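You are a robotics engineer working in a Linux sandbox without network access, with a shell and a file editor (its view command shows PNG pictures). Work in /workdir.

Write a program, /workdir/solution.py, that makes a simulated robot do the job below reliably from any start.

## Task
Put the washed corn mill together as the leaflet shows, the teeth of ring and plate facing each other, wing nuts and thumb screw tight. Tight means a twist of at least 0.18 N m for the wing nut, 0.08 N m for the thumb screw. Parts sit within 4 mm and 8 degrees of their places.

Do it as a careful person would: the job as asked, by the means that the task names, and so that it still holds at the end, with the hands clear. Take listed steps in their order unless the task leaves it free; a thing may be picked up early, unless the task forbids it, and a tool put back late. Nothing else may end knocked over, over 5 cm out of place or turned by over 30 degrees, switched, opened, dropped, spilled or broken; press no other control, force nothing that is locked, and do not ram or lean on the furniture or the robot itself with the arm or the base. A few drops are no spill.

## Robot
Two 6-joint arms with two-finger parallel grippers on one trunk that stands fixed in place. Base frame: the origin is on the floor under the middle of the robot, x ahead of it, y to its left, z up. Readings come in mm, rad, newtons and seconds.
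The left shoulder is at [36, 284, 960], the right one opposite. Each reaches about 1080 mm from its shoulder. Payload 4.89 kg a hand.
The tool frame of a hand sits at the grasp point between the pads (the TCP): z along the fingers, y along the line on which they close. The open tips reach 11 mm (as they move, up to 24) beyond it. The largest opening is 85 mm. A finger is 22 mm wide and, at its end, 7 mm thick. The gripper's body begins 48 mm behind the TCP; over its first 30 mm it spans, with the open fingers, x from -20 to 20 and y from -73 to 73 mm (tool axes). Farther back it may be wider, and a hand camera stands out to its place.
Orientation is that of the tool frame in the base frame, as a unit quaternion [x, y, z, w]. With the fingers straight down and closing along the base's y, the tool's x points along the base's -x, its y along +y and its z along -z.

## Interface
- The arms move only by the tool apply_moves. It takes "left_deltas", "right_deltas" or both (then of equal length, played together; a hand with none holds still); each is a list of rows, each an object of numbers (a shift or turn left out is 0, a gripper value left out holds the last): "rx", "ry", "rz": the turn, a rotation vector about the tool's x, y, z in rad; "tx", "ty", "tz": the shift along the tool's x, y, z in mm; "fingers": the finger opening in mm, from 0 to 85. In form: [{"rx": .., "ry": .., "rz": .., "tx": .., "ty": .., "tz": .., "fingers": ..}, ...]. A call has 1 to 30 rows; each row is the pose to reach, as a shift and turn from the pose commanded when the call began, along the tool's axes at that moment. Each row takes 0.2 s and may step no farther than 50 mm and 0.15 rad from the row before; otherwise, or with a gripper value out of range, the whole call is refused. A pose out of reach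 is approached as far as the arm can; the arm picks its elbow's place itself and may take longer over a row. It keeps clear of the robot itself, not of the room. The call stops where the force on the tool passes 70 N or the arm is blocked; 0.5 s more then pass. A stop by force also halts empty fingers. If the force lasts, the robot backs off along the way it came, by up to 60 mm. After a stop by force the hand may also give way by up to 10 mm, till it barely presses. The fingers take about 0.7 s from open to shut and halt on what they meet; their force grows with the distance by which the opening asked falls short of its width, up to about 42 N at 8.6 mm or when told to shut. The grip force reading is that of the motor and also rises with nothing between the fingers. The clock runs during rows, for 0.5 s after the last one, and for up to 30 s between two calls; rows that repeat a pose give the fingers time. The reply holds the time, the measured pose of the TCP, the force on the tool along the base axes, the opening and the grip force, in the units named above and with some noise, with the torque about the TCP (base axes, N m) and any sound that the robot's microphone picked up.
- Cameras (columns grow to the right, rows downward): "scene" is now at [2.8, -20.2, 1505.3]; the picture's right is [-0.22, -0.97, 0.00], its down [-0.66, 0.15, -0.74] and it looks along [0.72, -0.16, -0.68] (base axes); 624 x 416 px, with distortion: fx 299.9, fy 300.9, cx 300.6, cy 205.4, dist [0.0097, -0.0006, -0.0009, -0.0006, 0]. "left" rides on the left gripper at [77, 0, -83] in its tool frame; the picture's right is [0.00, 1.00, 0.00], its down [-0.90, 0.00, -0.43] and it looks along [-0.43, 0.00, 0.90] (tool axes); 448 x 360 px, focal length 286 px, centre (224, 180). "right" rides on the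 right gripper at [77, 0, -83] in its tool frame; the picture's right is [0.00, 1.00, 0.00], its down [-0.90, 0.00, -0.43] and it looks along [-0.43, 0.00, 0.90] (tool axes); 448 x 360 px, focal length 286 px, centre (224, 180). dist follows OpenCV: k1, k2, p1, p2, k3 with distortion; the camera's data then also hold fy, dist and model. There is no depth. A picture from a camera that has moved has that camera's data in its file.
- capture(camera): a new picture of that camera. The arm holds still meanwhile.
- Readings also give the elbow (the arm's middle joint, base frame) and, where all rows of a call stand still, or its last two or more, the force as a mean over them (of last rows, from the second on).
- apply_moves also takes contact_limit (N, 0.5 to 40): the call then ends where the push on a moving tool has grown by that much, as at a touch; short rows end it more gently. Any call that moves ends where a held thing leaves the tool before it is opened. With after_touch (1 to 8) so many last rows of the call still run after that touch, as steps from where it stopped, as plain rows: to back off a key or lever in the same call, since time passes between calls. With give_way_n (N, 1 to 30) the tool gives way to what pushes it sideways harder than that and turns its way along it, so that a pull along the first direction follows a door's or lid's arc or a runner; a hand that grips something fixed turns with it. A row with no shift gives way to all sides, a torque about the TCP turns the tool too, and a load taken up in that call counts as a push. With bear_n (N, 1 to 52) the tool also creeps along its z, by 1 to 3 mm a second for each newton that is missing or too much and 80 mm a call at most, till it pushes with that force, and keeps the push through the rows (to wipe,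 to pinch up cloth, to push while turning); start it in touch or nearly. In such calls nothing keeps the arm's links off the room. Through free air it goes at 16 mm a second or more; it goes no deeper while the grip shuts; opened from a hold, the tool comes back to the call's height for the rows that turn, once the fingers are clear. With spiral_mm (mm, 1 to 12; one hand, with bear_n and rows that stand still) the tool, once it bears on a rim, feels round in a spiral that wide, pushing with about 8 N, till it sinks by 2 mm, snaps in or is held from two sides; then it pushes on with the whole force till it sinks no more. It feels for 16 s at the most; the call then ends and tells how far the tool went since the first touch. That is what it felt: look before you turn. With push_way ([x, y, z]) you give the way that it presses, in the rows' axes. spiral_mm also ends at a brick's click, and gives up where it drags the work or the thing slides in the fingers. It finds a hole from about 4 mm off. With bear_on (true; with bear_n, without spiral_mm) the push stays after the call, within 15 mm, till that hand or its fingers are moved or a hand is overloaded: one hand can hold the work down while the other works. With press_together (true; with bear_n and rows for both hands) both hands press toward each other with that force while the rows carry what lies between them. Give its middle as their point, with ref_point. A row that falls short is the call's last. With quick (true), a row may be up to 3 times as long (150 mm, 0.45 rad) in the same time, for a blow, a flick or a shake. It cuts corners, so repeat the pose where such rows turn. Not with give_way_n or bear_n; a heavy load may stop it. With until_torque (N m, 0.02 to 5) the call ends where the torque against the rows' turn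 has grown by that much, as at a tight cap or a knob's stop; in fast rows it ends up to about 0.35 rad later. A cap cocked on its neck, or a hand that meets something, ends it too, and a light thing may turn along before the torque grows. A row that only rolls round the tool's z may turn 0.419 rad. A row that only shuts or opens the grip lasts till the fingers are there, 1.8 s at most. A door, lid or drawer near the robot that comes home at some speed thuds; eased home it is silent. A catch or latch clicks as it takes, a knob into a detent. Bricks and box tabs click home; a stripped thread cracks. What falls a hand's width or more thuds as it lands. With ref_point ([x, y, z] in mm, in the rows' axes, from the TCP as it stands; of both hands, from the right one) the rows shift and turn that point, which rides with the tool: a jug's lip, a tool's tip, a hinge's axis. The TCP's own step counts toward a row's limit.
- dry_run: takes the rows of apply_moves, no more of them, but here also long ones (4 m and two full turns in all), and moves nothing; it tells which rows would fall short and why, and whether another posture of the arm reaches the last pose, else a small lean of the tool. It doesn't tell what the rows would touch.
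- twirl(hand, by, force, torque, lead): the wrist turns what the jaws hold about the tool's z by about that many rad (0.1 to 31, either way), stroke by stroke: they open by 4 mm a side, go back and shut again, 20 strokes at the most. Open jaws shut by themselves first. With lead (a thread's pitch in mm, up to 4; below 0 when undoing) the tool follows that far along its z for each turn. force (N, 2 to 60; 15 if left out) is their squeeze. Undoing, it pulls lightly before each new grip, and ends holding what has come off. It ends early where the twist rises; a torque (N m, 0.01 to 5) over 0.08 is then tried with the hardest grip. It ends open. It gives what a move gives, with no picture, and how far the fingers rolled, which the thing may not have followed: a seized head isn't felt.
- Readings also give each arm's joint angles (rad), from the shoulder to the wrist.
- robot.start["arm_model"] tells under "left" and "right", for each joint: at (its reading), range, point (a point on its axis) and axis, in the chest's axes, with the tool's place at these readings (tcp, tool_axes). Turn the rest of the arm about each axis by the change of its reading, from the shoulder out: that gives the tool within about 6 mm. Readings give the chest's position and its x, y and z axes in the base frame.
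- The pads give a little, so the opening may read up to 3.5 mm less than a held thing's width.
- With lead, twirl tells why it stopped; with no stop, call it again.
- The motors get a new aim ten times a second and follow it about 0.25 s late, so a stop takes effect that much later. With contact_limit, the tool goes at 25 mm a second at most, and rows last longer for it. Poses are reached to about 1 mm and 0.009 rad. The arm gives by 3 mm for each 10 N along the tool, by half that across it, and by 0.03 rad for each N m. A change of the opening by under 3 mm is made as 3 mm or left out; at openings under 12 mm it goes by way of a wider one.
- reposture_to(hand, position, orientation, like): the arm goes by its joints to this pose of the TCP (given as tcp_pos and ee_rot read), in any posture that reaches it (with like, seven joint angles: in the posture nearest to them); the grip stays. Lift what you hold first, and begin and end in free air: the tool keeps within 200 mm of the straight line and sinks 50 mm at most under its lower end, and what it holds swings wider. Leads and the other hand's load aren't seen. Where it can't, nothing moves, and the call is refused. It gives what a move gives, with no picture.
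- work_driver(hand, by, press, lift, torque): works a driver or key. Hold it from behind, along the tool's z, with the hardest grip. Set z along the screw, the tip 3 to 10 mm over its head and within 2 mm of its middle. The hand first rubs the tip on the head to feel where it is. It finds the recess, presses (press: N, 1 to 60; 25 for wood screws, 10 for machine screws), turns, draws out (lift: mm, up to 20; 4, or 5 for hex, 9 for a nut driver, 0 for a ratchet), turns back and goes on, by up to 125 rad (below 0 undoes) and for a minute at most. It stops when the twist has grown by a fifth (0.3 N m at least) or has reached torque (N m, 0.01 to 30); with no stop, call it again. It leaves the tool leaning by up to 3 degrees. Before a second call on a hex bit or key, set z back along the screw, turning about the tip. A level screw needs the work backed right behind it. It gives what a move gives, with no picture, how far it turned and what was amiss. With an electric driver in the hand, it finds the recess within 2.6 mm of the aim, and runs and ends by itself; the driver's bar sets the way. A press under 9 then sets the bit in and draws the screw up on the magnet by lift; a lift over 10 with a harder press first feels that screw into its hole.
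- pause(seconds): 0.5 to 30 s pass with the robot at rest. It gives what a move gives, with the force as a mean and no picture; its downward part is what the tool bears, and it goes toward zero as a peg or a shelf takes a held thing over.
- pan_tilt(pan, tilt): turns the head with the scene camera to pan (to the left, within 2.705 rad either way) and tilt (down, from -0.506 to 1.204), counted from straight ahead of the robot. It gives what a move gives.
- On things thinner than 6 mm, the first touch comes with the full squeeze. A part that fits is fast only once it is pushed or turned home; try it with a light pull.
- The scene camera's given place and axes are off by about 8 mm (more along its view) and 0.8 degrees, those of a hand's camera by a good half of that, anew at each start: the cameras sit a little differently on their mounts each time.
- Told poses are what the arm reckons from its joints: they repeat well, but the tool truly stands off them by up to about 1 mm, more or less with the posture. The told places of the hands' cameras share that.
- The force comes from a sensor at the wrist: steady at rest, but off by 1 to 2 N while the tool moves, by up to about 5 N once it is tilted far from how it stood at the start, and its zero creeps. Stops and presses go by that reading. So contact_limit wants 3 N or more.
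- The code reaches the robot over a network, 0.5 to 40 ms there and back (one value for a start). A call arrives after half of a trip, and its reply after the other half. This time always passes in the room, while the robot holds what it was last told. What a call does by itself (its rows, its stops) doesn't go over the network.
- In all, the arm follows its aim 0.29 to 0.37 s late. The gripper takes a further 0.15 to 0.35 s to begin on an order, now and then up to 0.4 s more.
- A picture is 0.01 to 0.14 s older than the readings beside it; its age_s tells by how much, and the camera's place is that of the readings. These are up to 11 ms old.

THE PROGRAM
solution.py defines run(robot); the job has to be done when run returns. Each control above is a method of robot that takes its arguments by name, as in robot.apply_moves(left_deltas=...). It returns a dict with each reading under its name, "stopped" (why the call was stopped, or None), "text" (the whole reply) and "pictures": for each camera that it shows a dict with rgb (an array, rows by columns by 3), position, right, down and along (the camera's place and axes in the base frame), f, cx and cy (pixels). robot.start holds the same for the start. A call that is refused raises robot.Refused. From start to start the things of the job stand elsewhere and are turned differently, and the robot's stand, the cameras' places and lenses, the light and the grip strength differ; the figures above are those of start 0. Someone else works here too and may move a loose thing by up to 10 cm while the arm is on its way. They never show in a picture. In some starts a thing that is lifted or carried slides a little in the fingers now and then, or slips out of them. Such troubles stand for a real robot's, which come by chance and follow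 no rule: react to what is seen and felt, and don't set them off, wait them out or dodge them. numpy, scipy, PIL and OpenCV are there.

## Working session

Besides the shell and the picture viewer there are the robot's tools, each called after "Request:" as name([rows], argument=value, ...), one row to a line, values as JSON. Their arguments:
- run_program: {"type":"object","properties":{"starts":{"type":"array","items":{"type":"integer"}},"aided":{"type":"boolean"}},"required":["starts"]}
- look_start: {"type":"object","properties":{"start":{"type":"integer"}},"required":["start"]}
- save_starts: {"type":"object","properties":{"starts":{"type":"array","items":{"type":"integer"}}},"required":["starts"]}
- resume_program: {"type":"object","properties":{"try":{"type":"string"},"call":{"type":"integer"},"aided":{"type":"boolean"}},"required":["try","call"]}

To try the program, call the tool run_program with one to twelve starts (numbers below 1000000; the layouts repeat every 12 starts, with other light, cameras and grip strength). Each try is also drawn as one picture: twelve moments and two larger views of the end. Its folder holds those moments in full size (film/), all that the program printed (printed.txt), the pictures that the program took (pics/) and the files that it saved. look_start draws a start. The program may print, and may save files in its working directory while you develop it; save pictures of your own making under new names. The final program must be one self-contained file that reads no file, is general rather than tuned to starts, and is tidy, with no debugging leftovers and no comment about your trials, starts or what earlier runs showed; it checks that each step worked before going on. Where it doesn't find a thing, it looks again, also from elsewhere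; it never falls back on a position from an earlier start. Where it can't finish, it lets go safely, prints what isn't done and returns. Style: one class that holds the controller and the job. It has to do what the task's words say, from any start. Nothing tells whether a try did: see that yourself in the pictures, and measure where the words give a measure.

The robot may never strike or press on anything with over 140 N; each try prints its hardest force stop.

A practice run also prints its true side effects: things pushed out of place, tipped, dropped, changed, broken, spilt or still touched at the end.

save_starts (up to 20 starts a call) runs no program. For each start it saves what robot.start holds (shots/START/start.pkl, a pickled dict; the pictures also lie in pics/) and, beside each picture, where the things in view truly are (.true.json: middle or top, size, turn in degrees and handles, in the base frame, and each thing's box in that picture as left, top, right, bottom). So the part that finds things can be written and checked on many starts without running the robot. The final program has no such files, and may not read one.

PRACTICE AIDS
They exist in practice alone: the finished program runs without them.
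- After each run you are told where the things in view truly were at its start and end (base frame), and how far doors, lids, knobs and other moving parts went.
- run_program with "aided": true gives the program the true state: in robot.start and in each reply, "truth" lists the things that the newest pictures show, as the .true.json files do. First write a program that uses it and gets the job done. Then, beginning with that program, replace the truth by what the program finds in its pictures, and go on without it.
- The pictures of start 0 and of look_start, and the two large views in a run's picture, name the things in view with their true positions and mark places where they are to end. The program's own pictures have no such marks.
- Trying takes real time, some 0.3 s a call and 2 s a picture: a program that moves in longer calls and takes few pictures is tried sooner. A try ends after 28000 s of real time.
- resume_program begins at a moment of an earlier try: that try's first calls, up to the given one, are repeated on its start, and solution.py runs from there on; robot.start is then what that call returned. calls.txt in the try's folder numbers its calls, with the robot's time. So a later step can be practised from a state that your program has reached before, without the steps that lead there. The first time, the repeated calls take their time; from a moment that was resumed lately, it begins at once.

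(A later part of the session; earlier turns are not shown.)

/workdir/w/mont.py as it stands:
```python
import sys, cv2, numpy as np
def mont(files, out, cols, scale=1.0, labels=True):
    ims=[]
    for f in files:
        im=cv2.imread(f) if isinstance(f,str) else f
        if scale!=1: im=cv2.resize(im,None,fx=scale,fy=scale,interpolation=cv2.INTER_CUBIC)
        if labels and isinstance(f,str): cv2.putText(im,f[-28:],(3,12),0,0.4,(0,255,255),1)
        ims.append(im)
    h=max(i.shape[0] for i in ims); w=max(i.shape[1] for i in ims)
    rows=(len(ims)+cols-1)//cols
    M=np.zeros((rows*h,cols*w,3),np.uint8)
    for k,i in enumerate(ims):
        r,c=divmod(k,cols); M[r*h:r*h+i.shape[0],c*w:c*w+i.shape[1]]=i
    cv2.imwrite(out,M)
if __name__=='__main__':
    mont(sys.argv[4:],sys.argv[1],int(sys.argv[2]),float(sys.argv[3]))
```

View /workdir/w/a.png

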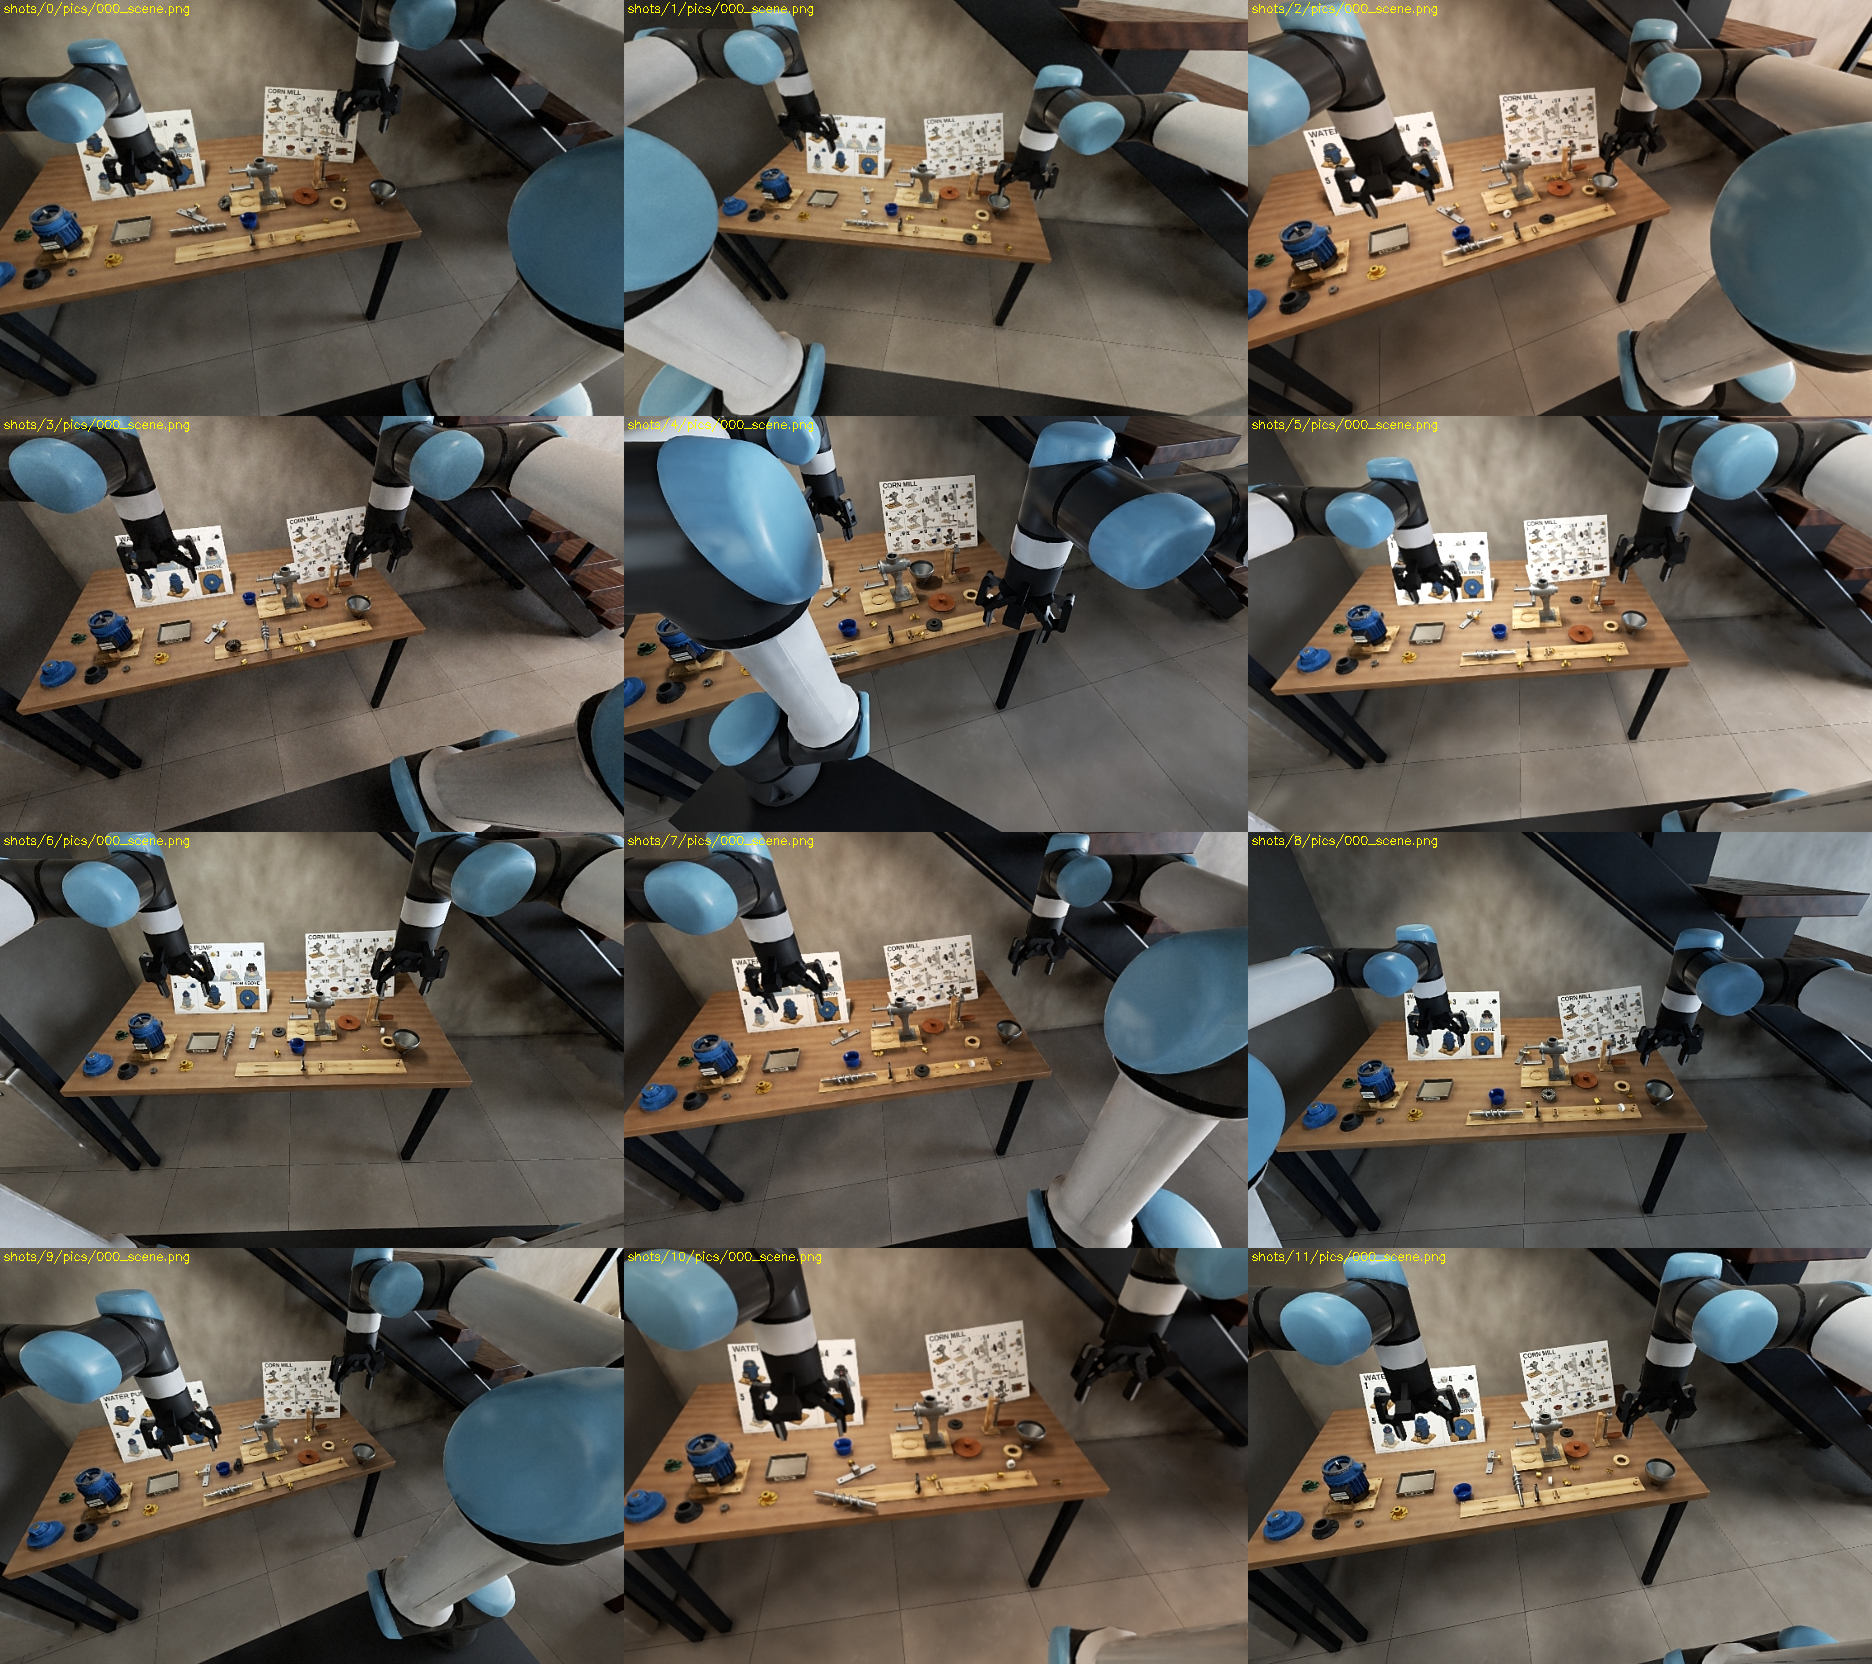

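```bash
cd /workdir; cat > w/lib0.py <<'E'
import numpy as np, cv2, pickle
from scipy.spatial.transform import Rotation as Rot, Slerp
def unit(v):
    v=np.asarray(v,float); return v/np.linalg.norm(v)
CAM_P=np.array([77.,0,-83]); a_=np.arcsin(0.43)
CAM_R=np.array([[0,1,0],[-np.cos(a_),0,-np.sin(a_)],[-np.sin(a_),0,np.cos(a_)]]).T
class B:
    def __init__(s,robot):
        s.r=robot; s.last=robot.start; s.cmd={h:s.pose(h) for h in('left','right')}; s.n=0
    def pose(s,h):
        return np.array(s.last[h+'_tcp_pos'],float),Rot.from_quat(s.last[h+'_ee_rot']).as_matrix()
    def go(s,h,p,R=None,fingers=None,step=45,rstep=0.14,**kw):
        p=np.array(p,float)
        while True:
            p0,R0=s.cmd[h]
            if R is None: R=R0
            d=R0.T@(p-p0); rv=Rot.from_matrix(R0.T@R).as_rotvec()
            n=max(1,int(np.ceil(max(np.linalg.norm(d)/step,np.linalg.norm(rv)/rstep))))
            m=min(n,30); rows=[]
            for i in range(1,m+1):
                row=dict(zip(('tx','ty','tz','rx','ry','rz'),map(float,np.r_[d,rv]*i/n)))
                if fingers is not None: row['fingers']=fingers
                rows.append(row)
            s.last=s.r.apply_moves(**{h+'_deltas':rows},**kw)
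            s.cmd[h]=(p0+R0@d*m/n,R0@Rot.from_rotvec(rv*m/n).as_matrix())
            e=np.linalg.norm(s.cmd[h][0]-s.pose(h)[0])
            if s.last['stopped'] or e>5:
                print('STOP',e,s.last['text']); s.cmd[h]=s.pose(h); return False
            if m==n: return True
    def camgo(s,h,eye,target,down):
        z=unit(np.array(target,float)-eye); x=unit(np.cross(down,z)); y=np.cross(z,x)
        R=np.c_[x,y,z]@CAM_R.T
        return s.go(h,np.array(eye)-R@CAM_P,R)
    def snap(s,c,name=None):
        r=s.r.capture(camera=c); s.n+=1
        pickle.dump(r,open(name or f'snap{s.n:03d}.pkl','wb'))
        return r
E
cat w/lib0.py > solution.py; cat >> solution.py <<'E'
def run(robot):
    b=B(robot)
    print([x for x in dir(robot) if not x.startswith('_')])
    b.go('left',[500,450,1100])
    print(b.last['text'], b.last.keys(), b.last['pictures'].keys())
    b.camgo('right',[900,-280,1080],[1150,-280,850],[1,0,1]); r=b.snap('right'); print(r['text'],r.keys())
    for y in(-190,-280,-370):
        b.camgo('right',[1000,y,1010],[1160,y,905],[1,0,1]); b.snap('right')
E
```

```text
(no output)
```

Request:
run_program(starts=[0], aided=true)

```text
start 0: the program ran to its end; ended at 9 s after 9 calls; force stops 0; side effects: none; picture: runs/002_start0/film.png
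truly, at the start (base frame, mm): feed auger middle [774.0, 169.0, 756.0], turned 88.0 degrees; grinding ring middle [673.0, -9.0, 777.0], turned -90.0 degrees; grinding plate middle [889.0, 70.0, 754.0], turned 106.0 degrees; brass collar middle [649.0, -161.0, 759.0], turned -79.0 degrees; yoke middle [863.0, 186.0, 758.0], turned 142.0 degrees; nylon spacer middle [1014.0, -107.0, 753.0], turned 3.0 degrees; crank middle [925.0, -359.0, 830.0], turned -90.0 degrees; hopper middle [777.0, -514.0, 778.0], turned -175.0 degrees; wooden hopper lid middle [864.0, -239.0, 757.0], turned 17.0 degrees; small enamel cup middle [769.0, -7.0, 757.0], turned -33.0 degrees; wing nut middle [716.0, -281.0, 747.0], turned -5.0 degrees; wing nut middle [872.0, -399.0, 747.0], turned 33.0 degrees; thumb screw middle [937.0, -430.0, 746.0], turned 126.0 degrees; new brass impeller middle [700.0, 430.0, 752.0], turned -90.0 degrees
truly, at the end (base frame, mm): feed auger middle [774.0, 169.0, 756.0], turned 88.0 degrees; grinding ring middle [673.0, -9.0, 777.0], turned -90.0 degrees; grinding plate middle [889.0, 70.0, 754.0], turned 106.0 degrees; brass collar middle [649.0, -161.0, 759.0], turned -79.0 degrees; yoke middle [863.0, 186.0, 758.0], turned 142.0 degrees; crank middle [925.0, -359.0, 830.0], turned -90.0 degrees; wooden hopper lid middle [864.0, -239.0, 757.0], turned 17.0 degrees; small enamel cup middle [769.0, -7.0, 757.0], turned -33.0 degrees; wing nut middle [716.0, -281.0, 747.0], turned -5.0 degrees; leaflet middle [1211.0, -344.0, 873.0], turned -110.0 degrees; knurled impeller nut middle [678.0, 540.0, 747.0], turned -90.0 degrees; new brass impeller middle [700.0, 430.0, 752.0], turned -90.0 degrees; diffuser ring middle [678.0, 635.0, 755.0], turned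 -90.0 degrees
the arm can: row 7 (row 7: joint 3 at its end (1 is at the shoulder); short by 44.0 mm and 0.035 rad)
right joints allow a turn about the tool's z of: [2.967, -2.967]
chest position: [-0.2, 0.2, 960.0]
chest axes: [[1.0, 0.0001, 0.0001], [-0.0001, 1.0, 0.0], [-0.0001, 0.0, 1.0]]
head pan, tilt: [-0.223, 0.744]
hardest press of base, trunk or arm so far: 38 N
stops so far: 1
STOP 101.66879896740187 clock: 8.0
left_tcp_pos: [499.9, 451.0, 1098.9]
left_ee_rot: [0.0, 1.0, 0.0, 0.0]
left_contact_force: [0.0, 0.3, 0.0]
left_ft_torque: [-0.03, 0.0, -0.02]
left_gripper_width: 85.3
left_gripper_force: 0.1
left_joint angles: [-0.379, -0.166, 0.0, 1.834, 1.669, 1.571, -0.38]
left_elbow: [-2.0, 388.2, 1378.9]
right_tcp_pos: [1033.6, -217.5, 1006.6]
right_ee_rot: [0.002, 0.972, 0.0, 0.233]
right_contact_force: [-0.1, 0.0, -0.5]
right_ft_torque: [0.01, -0.04, 0.01]
right_gripper_width: 85.3
right_gripper_force: 0.1
right_joint angles: [0.079, 1.29, 0.0, 0.028, 1.787, 1.609, 0.073]
right_elbow: [466.0, -380.9, 1077.9]
right hand out of reach, approached as far as the arm can: row 1 (row 1: joint 3 at its end (1 is at the shoulder); short by 30.0 mm and 0.017 rad)
right joints allow a turn about the tool's z of: [2.967, -2.967]
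chest position: [-0.1, 0.2, 960.0]
chest axes: [[1.0, 0.0, 0.0], [0.0, 1.0, 0.0], [0.0, 0.0, 1.0]]
head pan, tilt: [-0.223, 0.744]
hardest press of base, trunk or arm so far: 38 N
stops so far: 1
STOP 140.34809582238904 clock: 8.9
left_tcp_pos: [499.8, 451.2, 1099.0]
left_ee_rot: [0.0, 1.0, 0.0, 0.0]
left_contact_force: [0.0, -0.2, -0.1]
left_ft_torque: [0.03, 0.0, -0.02]
left_gripper_width: 85.3
left_gripper_force: 0.0
left_joint angles: [-0.38, -0.166, 0.0, 1.834, 1.669, 1.571, -0.38]
left_elbow: [-2.9, 387.1, 1379.0]
right_tcp_pos: [1045.7, -246.7, 1001.4]
right_ee_rot: [-0.002, 0.97, 0.003, 0.243]
right_contact_force: [0.1, -0.2, -0.5]
right_ft_torque: [0.01, -0.02, 0.0]
right_gripper_width: 85.3
right_gripper_force: 0.0
right_joint angles: [0.044, 1.297, 0.0, 0.035, 1.822, 1.585, 0.037]
right_elbow: [468.0, -395.0, 1075.0]
right hand out of reach, approached as far as the arm can: row 1 (row 1: joint 3 at its end (1 is at the shoulder); short by 11.0 mm and 0.0 rad)
right joints allow a turn about the tool's z of: [2.967, -2.967]
chest position: [-0.0, 0.0, 960.0]
chest axes: [[1.0, -0.0001, -0.0001], [0.0001, 1.0, 0.0002], [0.0001, -0.0002, 1.0]]
head pan, tilt: [-0.223, 0.744]
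hardest press of base, trunk or arm so far: 38 N
stops so far: 1
```

```bash
cd /workdir; ls -R runs/002_start0; cat runs/002_start0/calls.txt; head -c 9000 runs/002_start0/printed.txt
```

```text
runs/002_start0:
calls.txt
film
film.png
pics
printed.txt
snap001.pkl
snap002.pkl
snap003.pkl
snap004.pkl
solution.py

runs/002_start0/film:
00_0s.png
01_0s.png
02_0s.png
03_7s.png
04_7s.png
05_7s.png
06_7s.png
07_7s.png
08_7s.png
09_9s.png
10_9s.png
11_9s.png

runs/002_start0/pics:
000_left.json
000_left.png
000_right.json
000_right.png
000_scene.json
000_scene.png
003_right.json
003_right.png
006_right.json
006_right.png
008_right.json
008_right.png
010_right.json
010_right.png
1 2.1 s apply_moves
2 5.0 s apply_moves
3 5.0 s capture
4 7.1 s apply_moves
5 7.1 s capture
6 8.0 s apply_moves
7 8.0 s capture
8 8.9 s apply_moves
9 8.9 s capture
['Refused', 'start']
clock: 2.1
left_tcp_pos: [499.1, 450.8, 1099.7]
left_ee_rot: [0.0, 1.0, -0.002, 0.001]
left_contact_force: [0.1, -0.1, -0.4]
left_ft_torque: [0.03, -0.01, 0.0]
left_gripper_width: 85.3
left_gripper_force: 0.1
left_joint angles: [-0.382, -0.168, 0.0, 1.834, 1.667, 1.567, -0.382]
left_elbow: [-3.1, 387.1, 1379.0]
right_tcp_pos: [568.2, -295.4, 1188.9]
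right_ee_rot: [0.001, 1.0, 0.0, 0.0]
right_contact_force: [0.0, 0.0, 0.2]
right_ft_torque: [0.01, 0.0, 0.0]
right_gripper_width: 85.3
right_gripper_force: 0.0
right_joint angles: [-0.019, 0.038, 0.0, 1.414, 1.452, 1.571, -0.017]
right_elbow: [77.0, -412.9, 1385.2]
left joints allow a turn about the tool's z of: [2.618, -3.316]
chest position: [-0.1, 0.2, 960.0]
chest axes: [[1.0, 0.0001, 0.0], [-0.0001, 1.0, 0.0], [0.0, 0.0, 1.0]]
head pan, tilt: [-0.223, 0.744] dict_keys(['stopped', 'text', 'clock', 'left_tcp_pos', 'left_ee_rot', 'left_contact_force', 'left_ft_torque', 'left_gripper_width', 'left_gripper_force', 'left_joint angles', 'left_elbow', 'right_tcp_pos', 'right_ee_rot', 'right_contact_force', 'right_ft_torque', 'right_gripper_width', 'right_gripper_force', 'right_joint angles', 'right_elbow', "left joints allow a turn about the tool's z of", 'chest position', 'chest axes', 'head pan, tilt', 'truth', 'pictures']) dict_keys([])
STOP 211.98192175260013 clock: 5.0
left_tcp_pos: [500.1, 451.1, 1098.8]
left_ee_rot: [0.0, 1.0, 0.0, 0.0]
left_contact_force: [-0.2, 0.0, 0.0]
left_ft_torque: [0.01, -0.03, 0.0]
left_gripper_width: 85.3
left_gripper_force: 0.0
left_joint angles: [-0.379, -0.166, 0.0, 1.834, 1.669, 1.571, -0.38]
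left_elbow: [-2.0, 388.2, 1378.9]
right_tcp_pos: [800.9, -281.8, 1097.5]
right_ee_rot: [0.001, 0.994, -0.002, 0.105]
right_contact_force: [0.2, -0.4, -0.2]
right_ft_torque: [0.07, 0.01, 0.01]
right_gripper_width: 85.3
right_gripper_force: 0.1
right_joint angles: [0.007, 0.496, 0.0, 1.129, 1.834, 1.576, 0.009]
right_elbow: [262.0, -412.0, 1333.9]
right joints allow a turn about the tool's z of: [2.967, -2.967]
the right wrist leant on something, up to 65 N
chest position: [-0.0, 0.2, 960.0]
chest axes: [[1.0, 0.0001, 0.0], [-0.0001, 1.0, 0.0], [0.0, 0.0, 1.0]]
head pan, tilt: [-0.223, 0.744]
hardest press of base, trunk or arm so far: 38 N
stops so far: 1
stopped in row 8 (right hand): the arm was blocked (hand on something outside); the commanded pose is now the measured one
taken dict_keys(['stopped', 'text', 'taken', 'truth', 'pictures'])
STOP 87.25079361548237 clock: 7.1
left_tcp_pos: [499.8, 451.2, 1099.0]
left_ee_rot: [0.0, 1.0, 0.0, 0.0]
left_contact_force: [-0.3, 0.3, 0.0]
left_ft_torque: [-0.03, -0.04, -0.02]
left_gripper_width: 85.3
left_gripper_force: 0.0
left_joint angles: [-0.379, -0.166, 0.0, 1.834, 1.669, 1.571, -0.38]
left_elbow: [-2.0, 388.2, 1378.9]
right_tcp_pos: [1030.1, -213.5, 1008.2]
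right_ee_rot: [0.002, 0.973, 0.0, 0.229]
right_contact_force: [-0.3, -0.4, -1.0]
right_ft_torque: [0.06, -0.11, 0.01]
right_gripper_width: 85.3
right_gripper_force: 0.0
right_joint angles: [0.084, 1.288, 0.0, 0.019, 1.77, 1.609, 0.079]
right_elbow: [465.9, -378.8, 1078.1]
right hand out of reach, approached as far as the arm can: row 7 (row 7: joint 3 at its end (1 is at the shoulder); short by 44.0 mm and 0.035 rad)
right joints allow a turn about the tool's z of: [2.967, -2.967]
chest position: [-0.2, 0.2, 960.0]
chest axes: [[1.0, 0.0001, 0.0001], [-0.0001, 1.0, 0.0], [-0.0001, 0.0, 1.0]]
head pan, tilt: [-0.223, 0.744]
hardest press of base, trunk or arm so far: 38 N
stops so far: 1
STOP 101.66879896740187 clock: 8.0
left_tcp_pos: [499.9, 451.0, 1098.9]
left_ee_rot: [0.0, 1.0, 0.0, 0.0]
left_contact_force: [0.0, 0.3, 0.0]
left_ft_torque: [-0.03, 0.0, -0.02]
left_gripper_width: 85.3
left_gripper_force: 0.1
left_joint angles: [-0.379, -0.166, 0.0, 1.834, 1.669, 1.571, -0.38]
left_elbow: [-2.0, 388.2, 1378.9]
right_tcp_pos: [1033.6, -217.5, 1006.6]
right_ee_rot: [0.002, 0.972, 0.0, 0.233]
right_contact_force: [-0.1, 0.0, -0.5]
right_ft_torque: [0.01, -0.04, 0.01]
right_gripper_width: 85.3
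right_gripper_force: 0.1
right_joint angles: [0.079, 1.29, 0.0, 0.028, 1.787, 1.609, 0.073]
right_elbow: [466.0, -380.9, 1077.9]
right hand out of reach, approached as far as the arm can: row 1 (row 1: joint 3 at its end (1 is at the shoulder); short by 30.0 mm and 0.017 rad)
right joints allow a turn about the tool's z of: [2.967, -2.967]
chest position: [-0.1, 0.2, 960.0]
chest axes: [[1.0, 0.0, 0.0], [0.0, 1.0, 0.0], [0.0, 0.0, 1.0]]
head pan, tilt: [-0.223, 0.744]
hardest press of base, trunk or arm so far: 38 N
stops so far: 1
STOP 140.34809582238904 clock: 8.9
left_tcp_pos: [499.8, 451.2, 1099.0]
left_ee_rot: [0.0, 1.0, 0.0, 0.0]
left_contact_force: [0.0, -0.2, -0.1]
left_ft_torque: [0.03, 0.0, -0.02]
left_gripper_width: 85.3
left_gripper_force: 0.0
left_joint angles: [-0.38, -0.166, 0.0, 1.834, 1.669, 1.571, -0.38]
left_elbow: [-2.9, 387.1, 1379.0]
right_tcp_pos: [1045.7, -246.7, 1001.4]
right_ee_rot: [-0.002, 0.97, 0.003, 0.243]
right_contact_force: [0.1, -0.2, -0.5]
right_ft_torque: [0.01, -0.02, 0.0]
right_gripper_width: 85.3
right_gripper_force: 0.0
right_joint angles: [0.044, 1.297, 0.0, 0.035, 1.822, 1.585, 0.037]
right_elbow: [468.0, -395.0, 1075.0]
right hand out of reach, approached as far as the arm can: row 1 (row 1: joint 3 at its end (1 is at the shoulder); short by 11.0 mm and 0.0 rad)
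right joints allow a turn about the tool's z of: [2.967, -2.967]
chest position: [-0.0, 0.0, 960.0]
chest axes: [[1.0, -0.0001, -0.0001], [0.0001, 1.0, 0.0002], [0.0001, -0.0002, 1.0]]
head pan, tilt: [-0.223, 0.744]
hardest press of base, trunk or arm so far: 38 N
stops so far: 1
```

View /workdir/runs/002_start0/film.png

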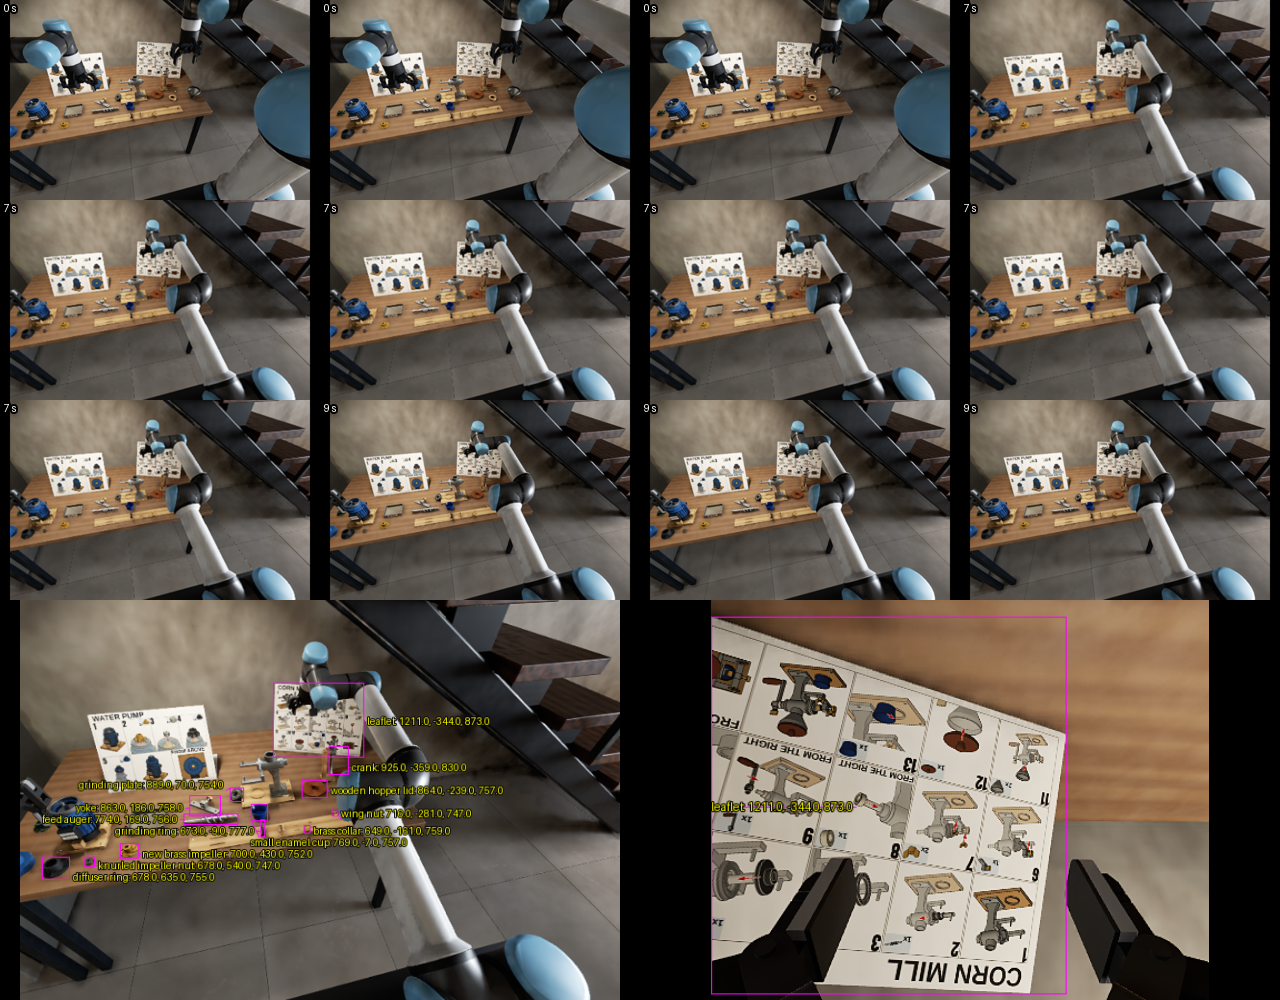

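```bash
cd /workdir; python3 - <<'E'
import cv2,sys
sys.path.insert(0,'w')
from mont import mont
ims=[cv2.rotate(cv2.imread(f'runs/002_start0/pics/{n}_right.png'),cv2.ROTATE_180) for n in('003','006','008','010')]
mont(ims,'w/a.png',2,2.2)
mont([f'shots/{s}/pics/000_scene.png' for s in (1,2,7,8)],'w/b.png',2,1.5)
E
```

```text
(no output)
```

View /workdir/w/a.png

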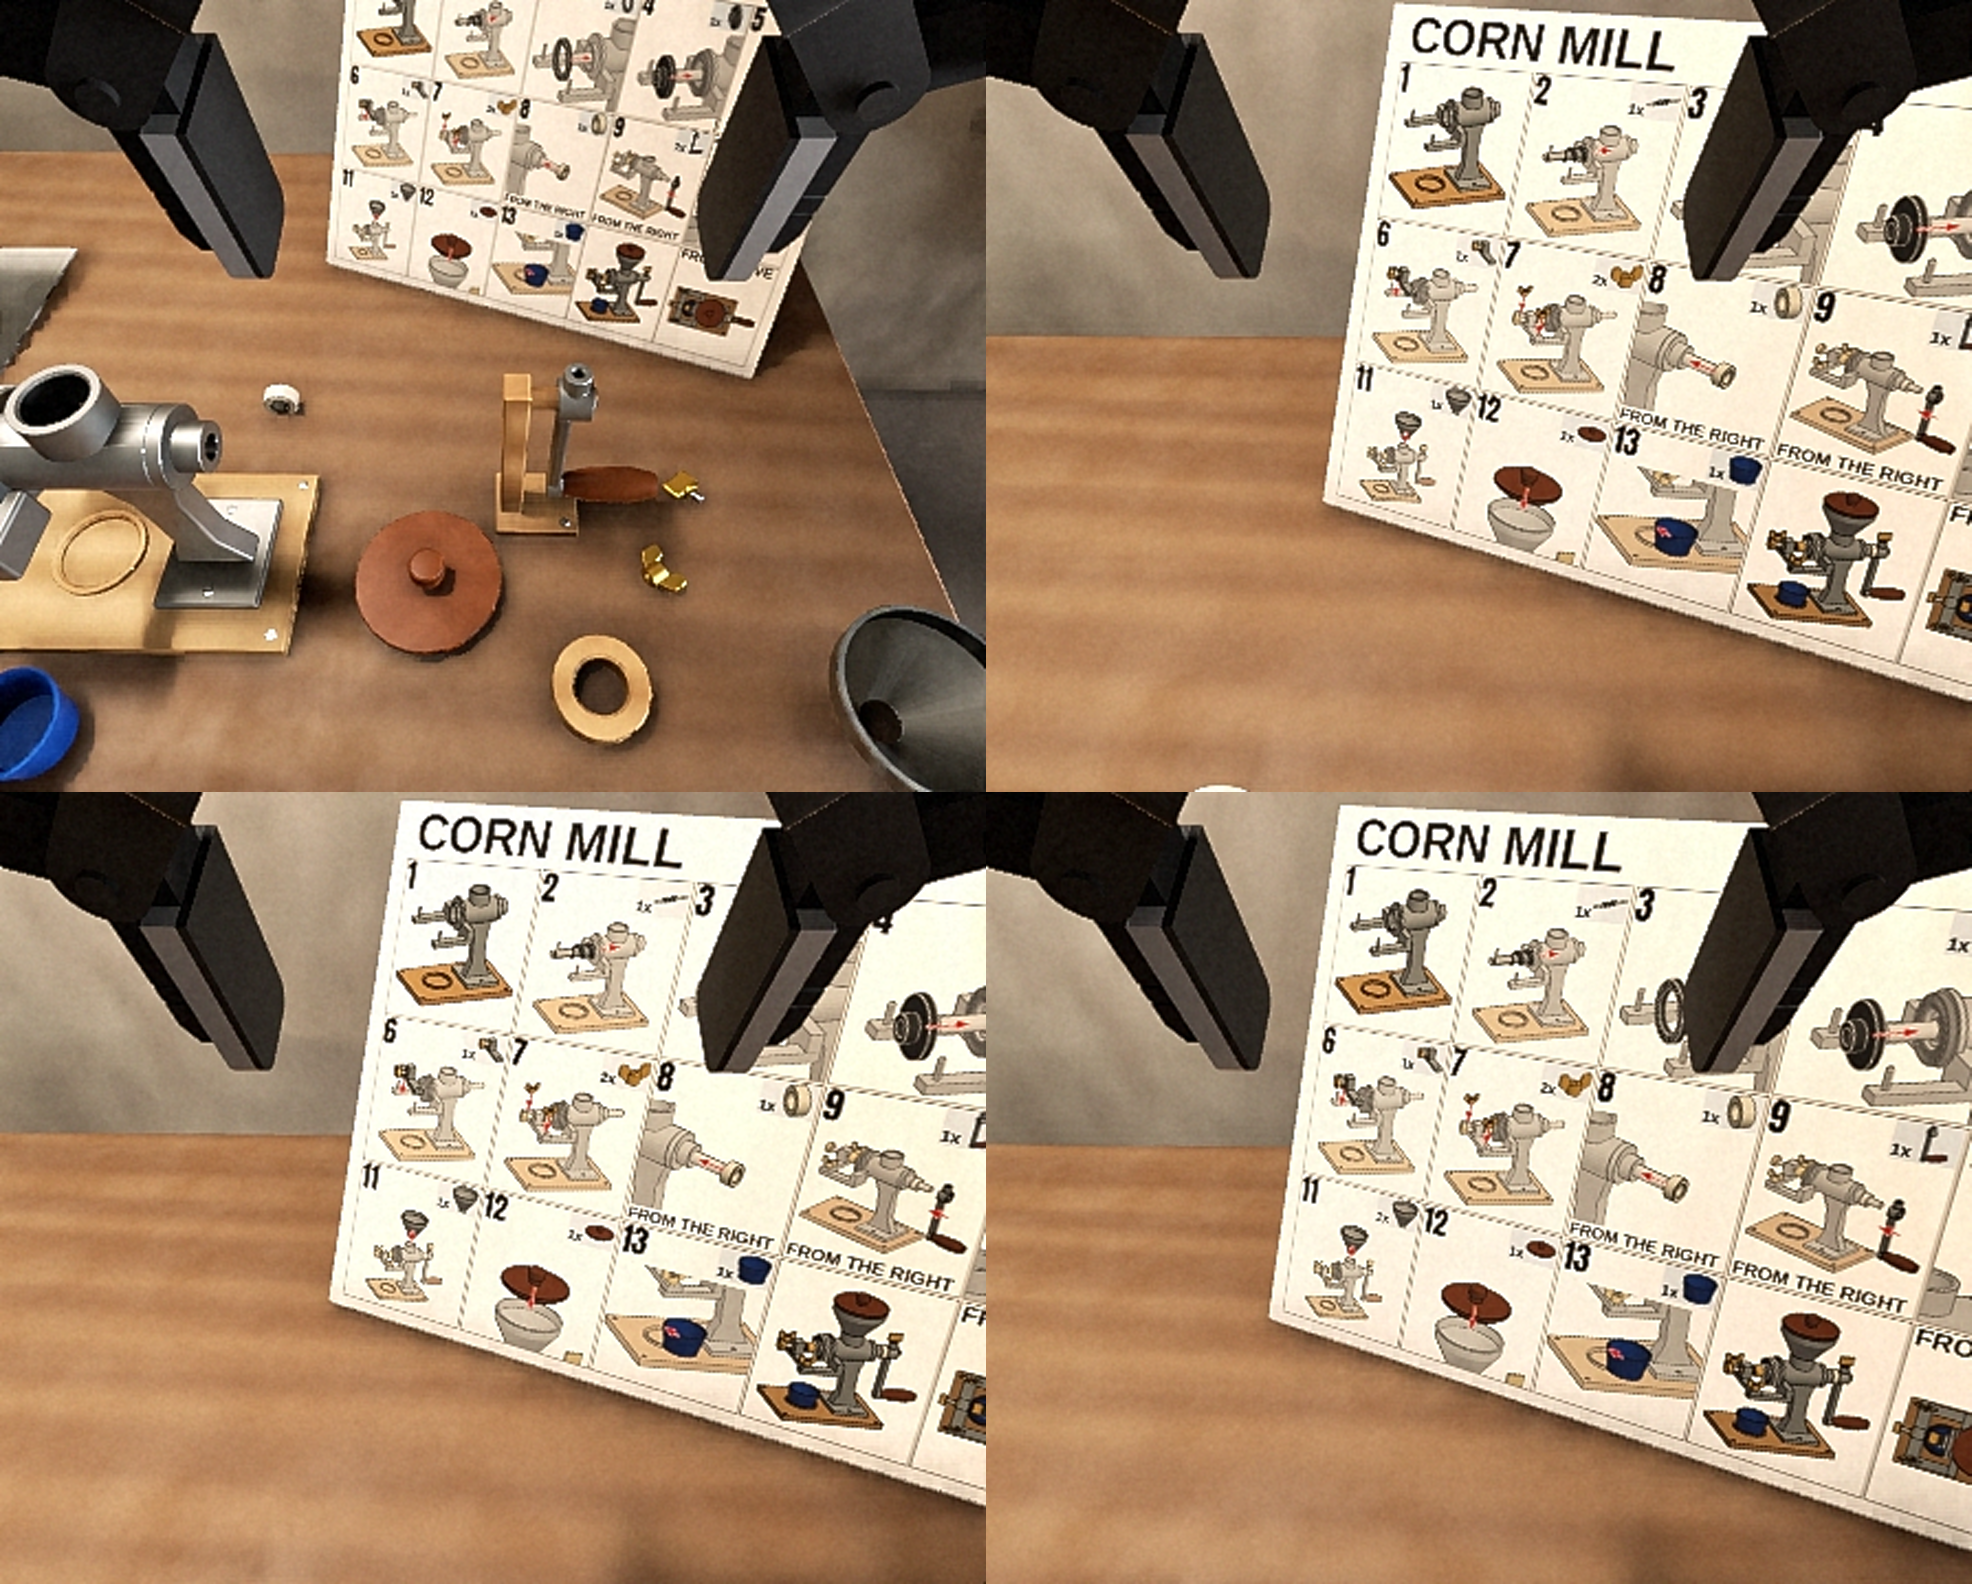

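View /workdir/w/b.png

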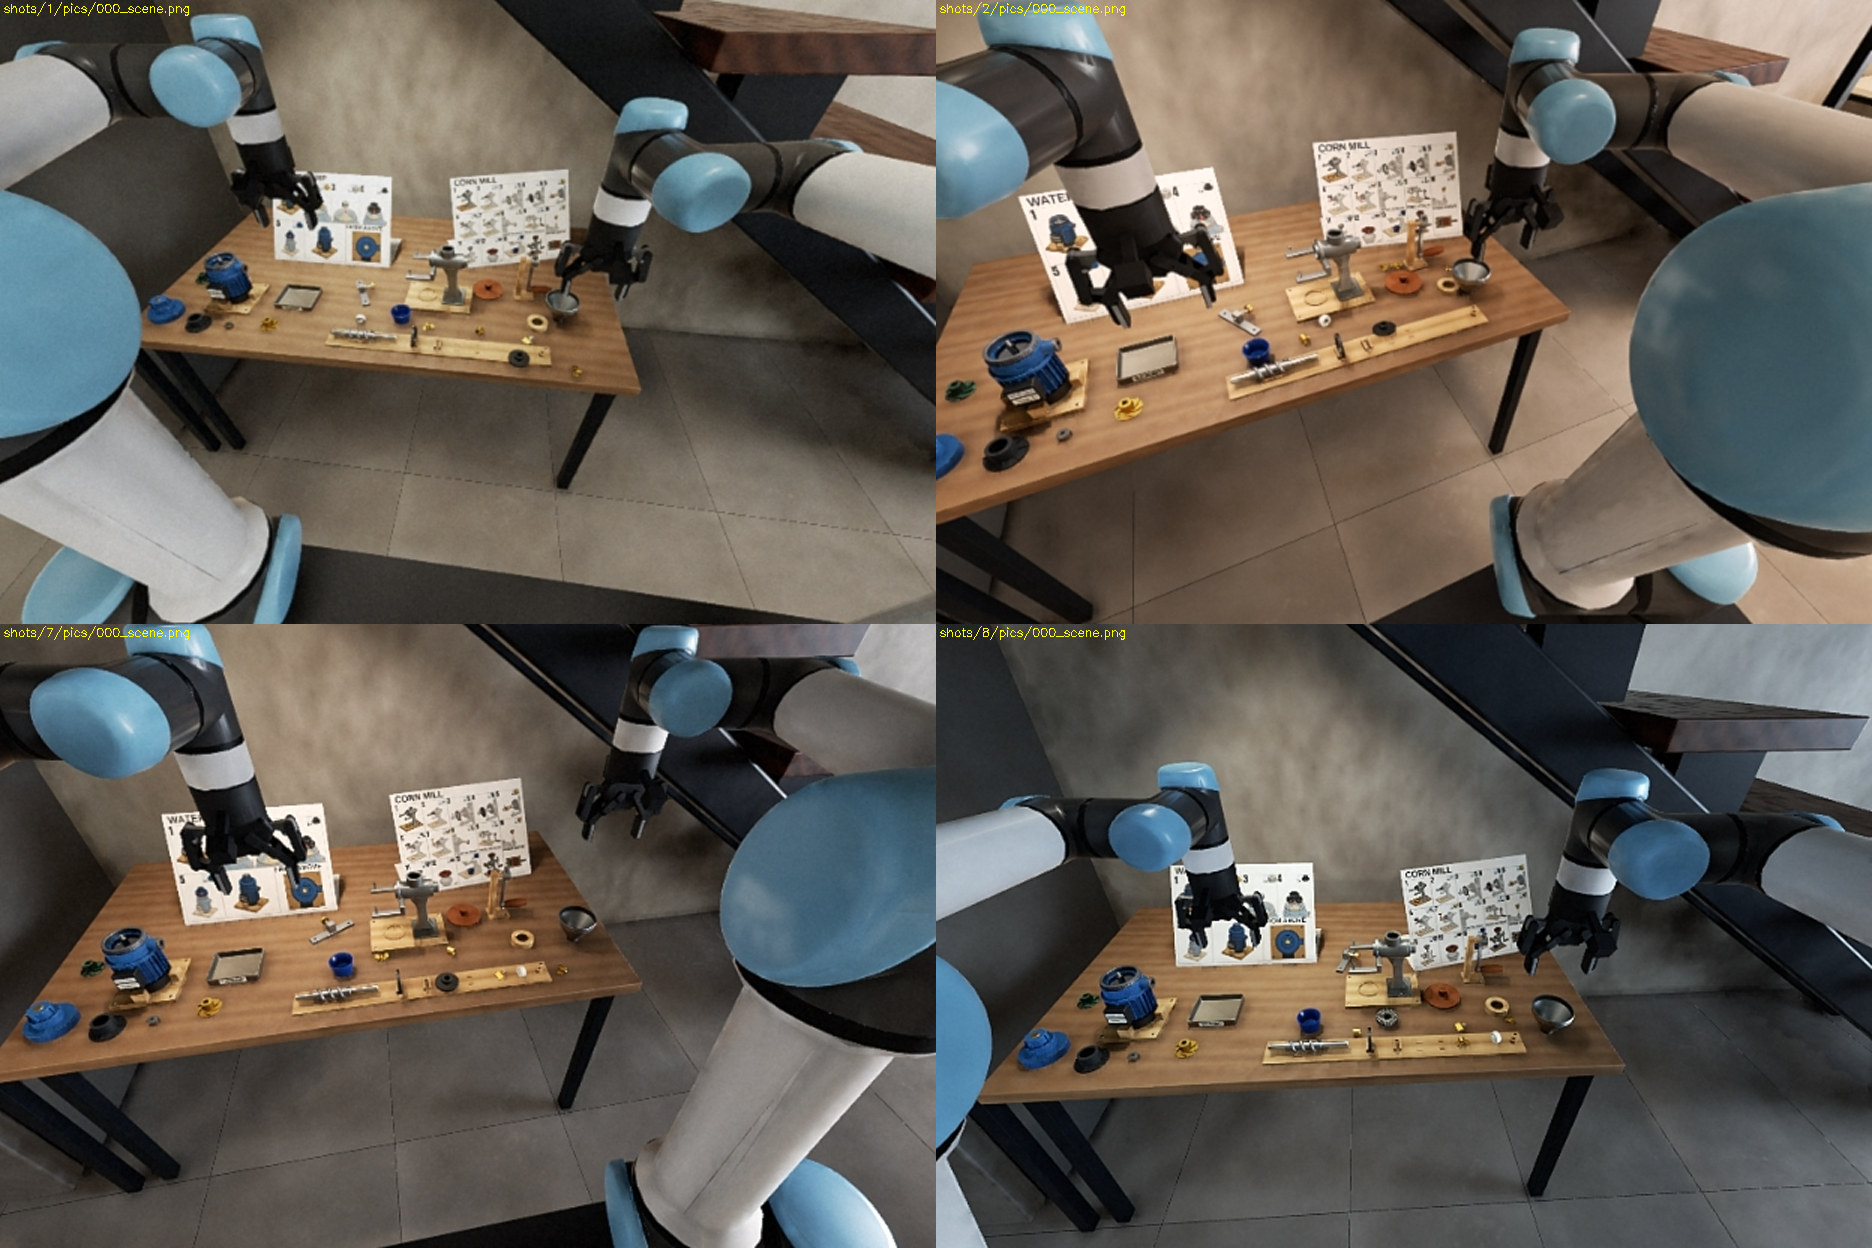

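```bash
cd /workdir; cat > w/geo.py <<'E'
import numpy as np, pickle, cv2, json
def ray(c,u,v):
    d=np.array(c['right'])*(u-c['cx'])/c['f']+np.array(c['down'])*(v-c['cy'])/c.get('fy',c['f'])+np.array(c['along'])
    return np.array(c['position'],float),d/np.linalg.norm(d)
def tri(rays):
    A=np.zeros((3,3));b=np.zeros(3)
    for o,d in rays:
        M=np.eye(3)-np.outer(d,d);A+=M;b+=M@o
    p=np.linalg.solve(A,b)
    return p,[np.linalg.norm(np.cross(p-o,d)) for o,d in rays]
def proj(c,P):
    d=np.atleast_2d(P)-np.array(c['position'])
    z=d@np.array(c['along'])
    return np.c_[c['cx']+c['f']*(d@np.array(c['right']))/z,c['cy']+c.get('fy',c['f'])*(d@np.array(c['down']))/z]
E
python3 - <<'E'
import sys; sys.path.insert(0,'w')
from geo import *
C={s:pickle.load(open(f'shots/{s}/start.pkl','rb'))['pictures']['scene'] for s in range(12)}
def R(s,u,v,dy):
    o,d=ray(C[s],u,v); return o-np.array([0,dy,0]),d
print(tri([R(1,716/1.5,37/1.5,200),R(8,(1650-936)/1.5,(722-624)/1.5,0)]))
print(tri([R(1,712/1.5,73/1.5,200),R(8,(1647-936)/1.5,(753-624)/1.5,0)]))
print(tri([R(1,660/1.5,13/1.5,200),R(8,(1600-936)/1.5,(703-624)/1.5,0)]))
E
python3 w/mont.py w/b.png 2 1.5 shots/{4,3,9,11}/pics/000_scene.png
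```

```text
(array([ 896.33171568, -573.84917604, 1415.03543298]), [np.float64(0.06132189810466448), np.float64(0.06132189810492318)])
(array([ 916.20979121, -601.56052266, 1354.60927145]), [np.float64(0.7699248325296345), np.float64(0.7699248325299713)])
(array([ 896.21551712, -461.96772631, 1448.6640399 ]), [np.float64(0.15771734770279122), np.float64(0.1577173477025263)])
```

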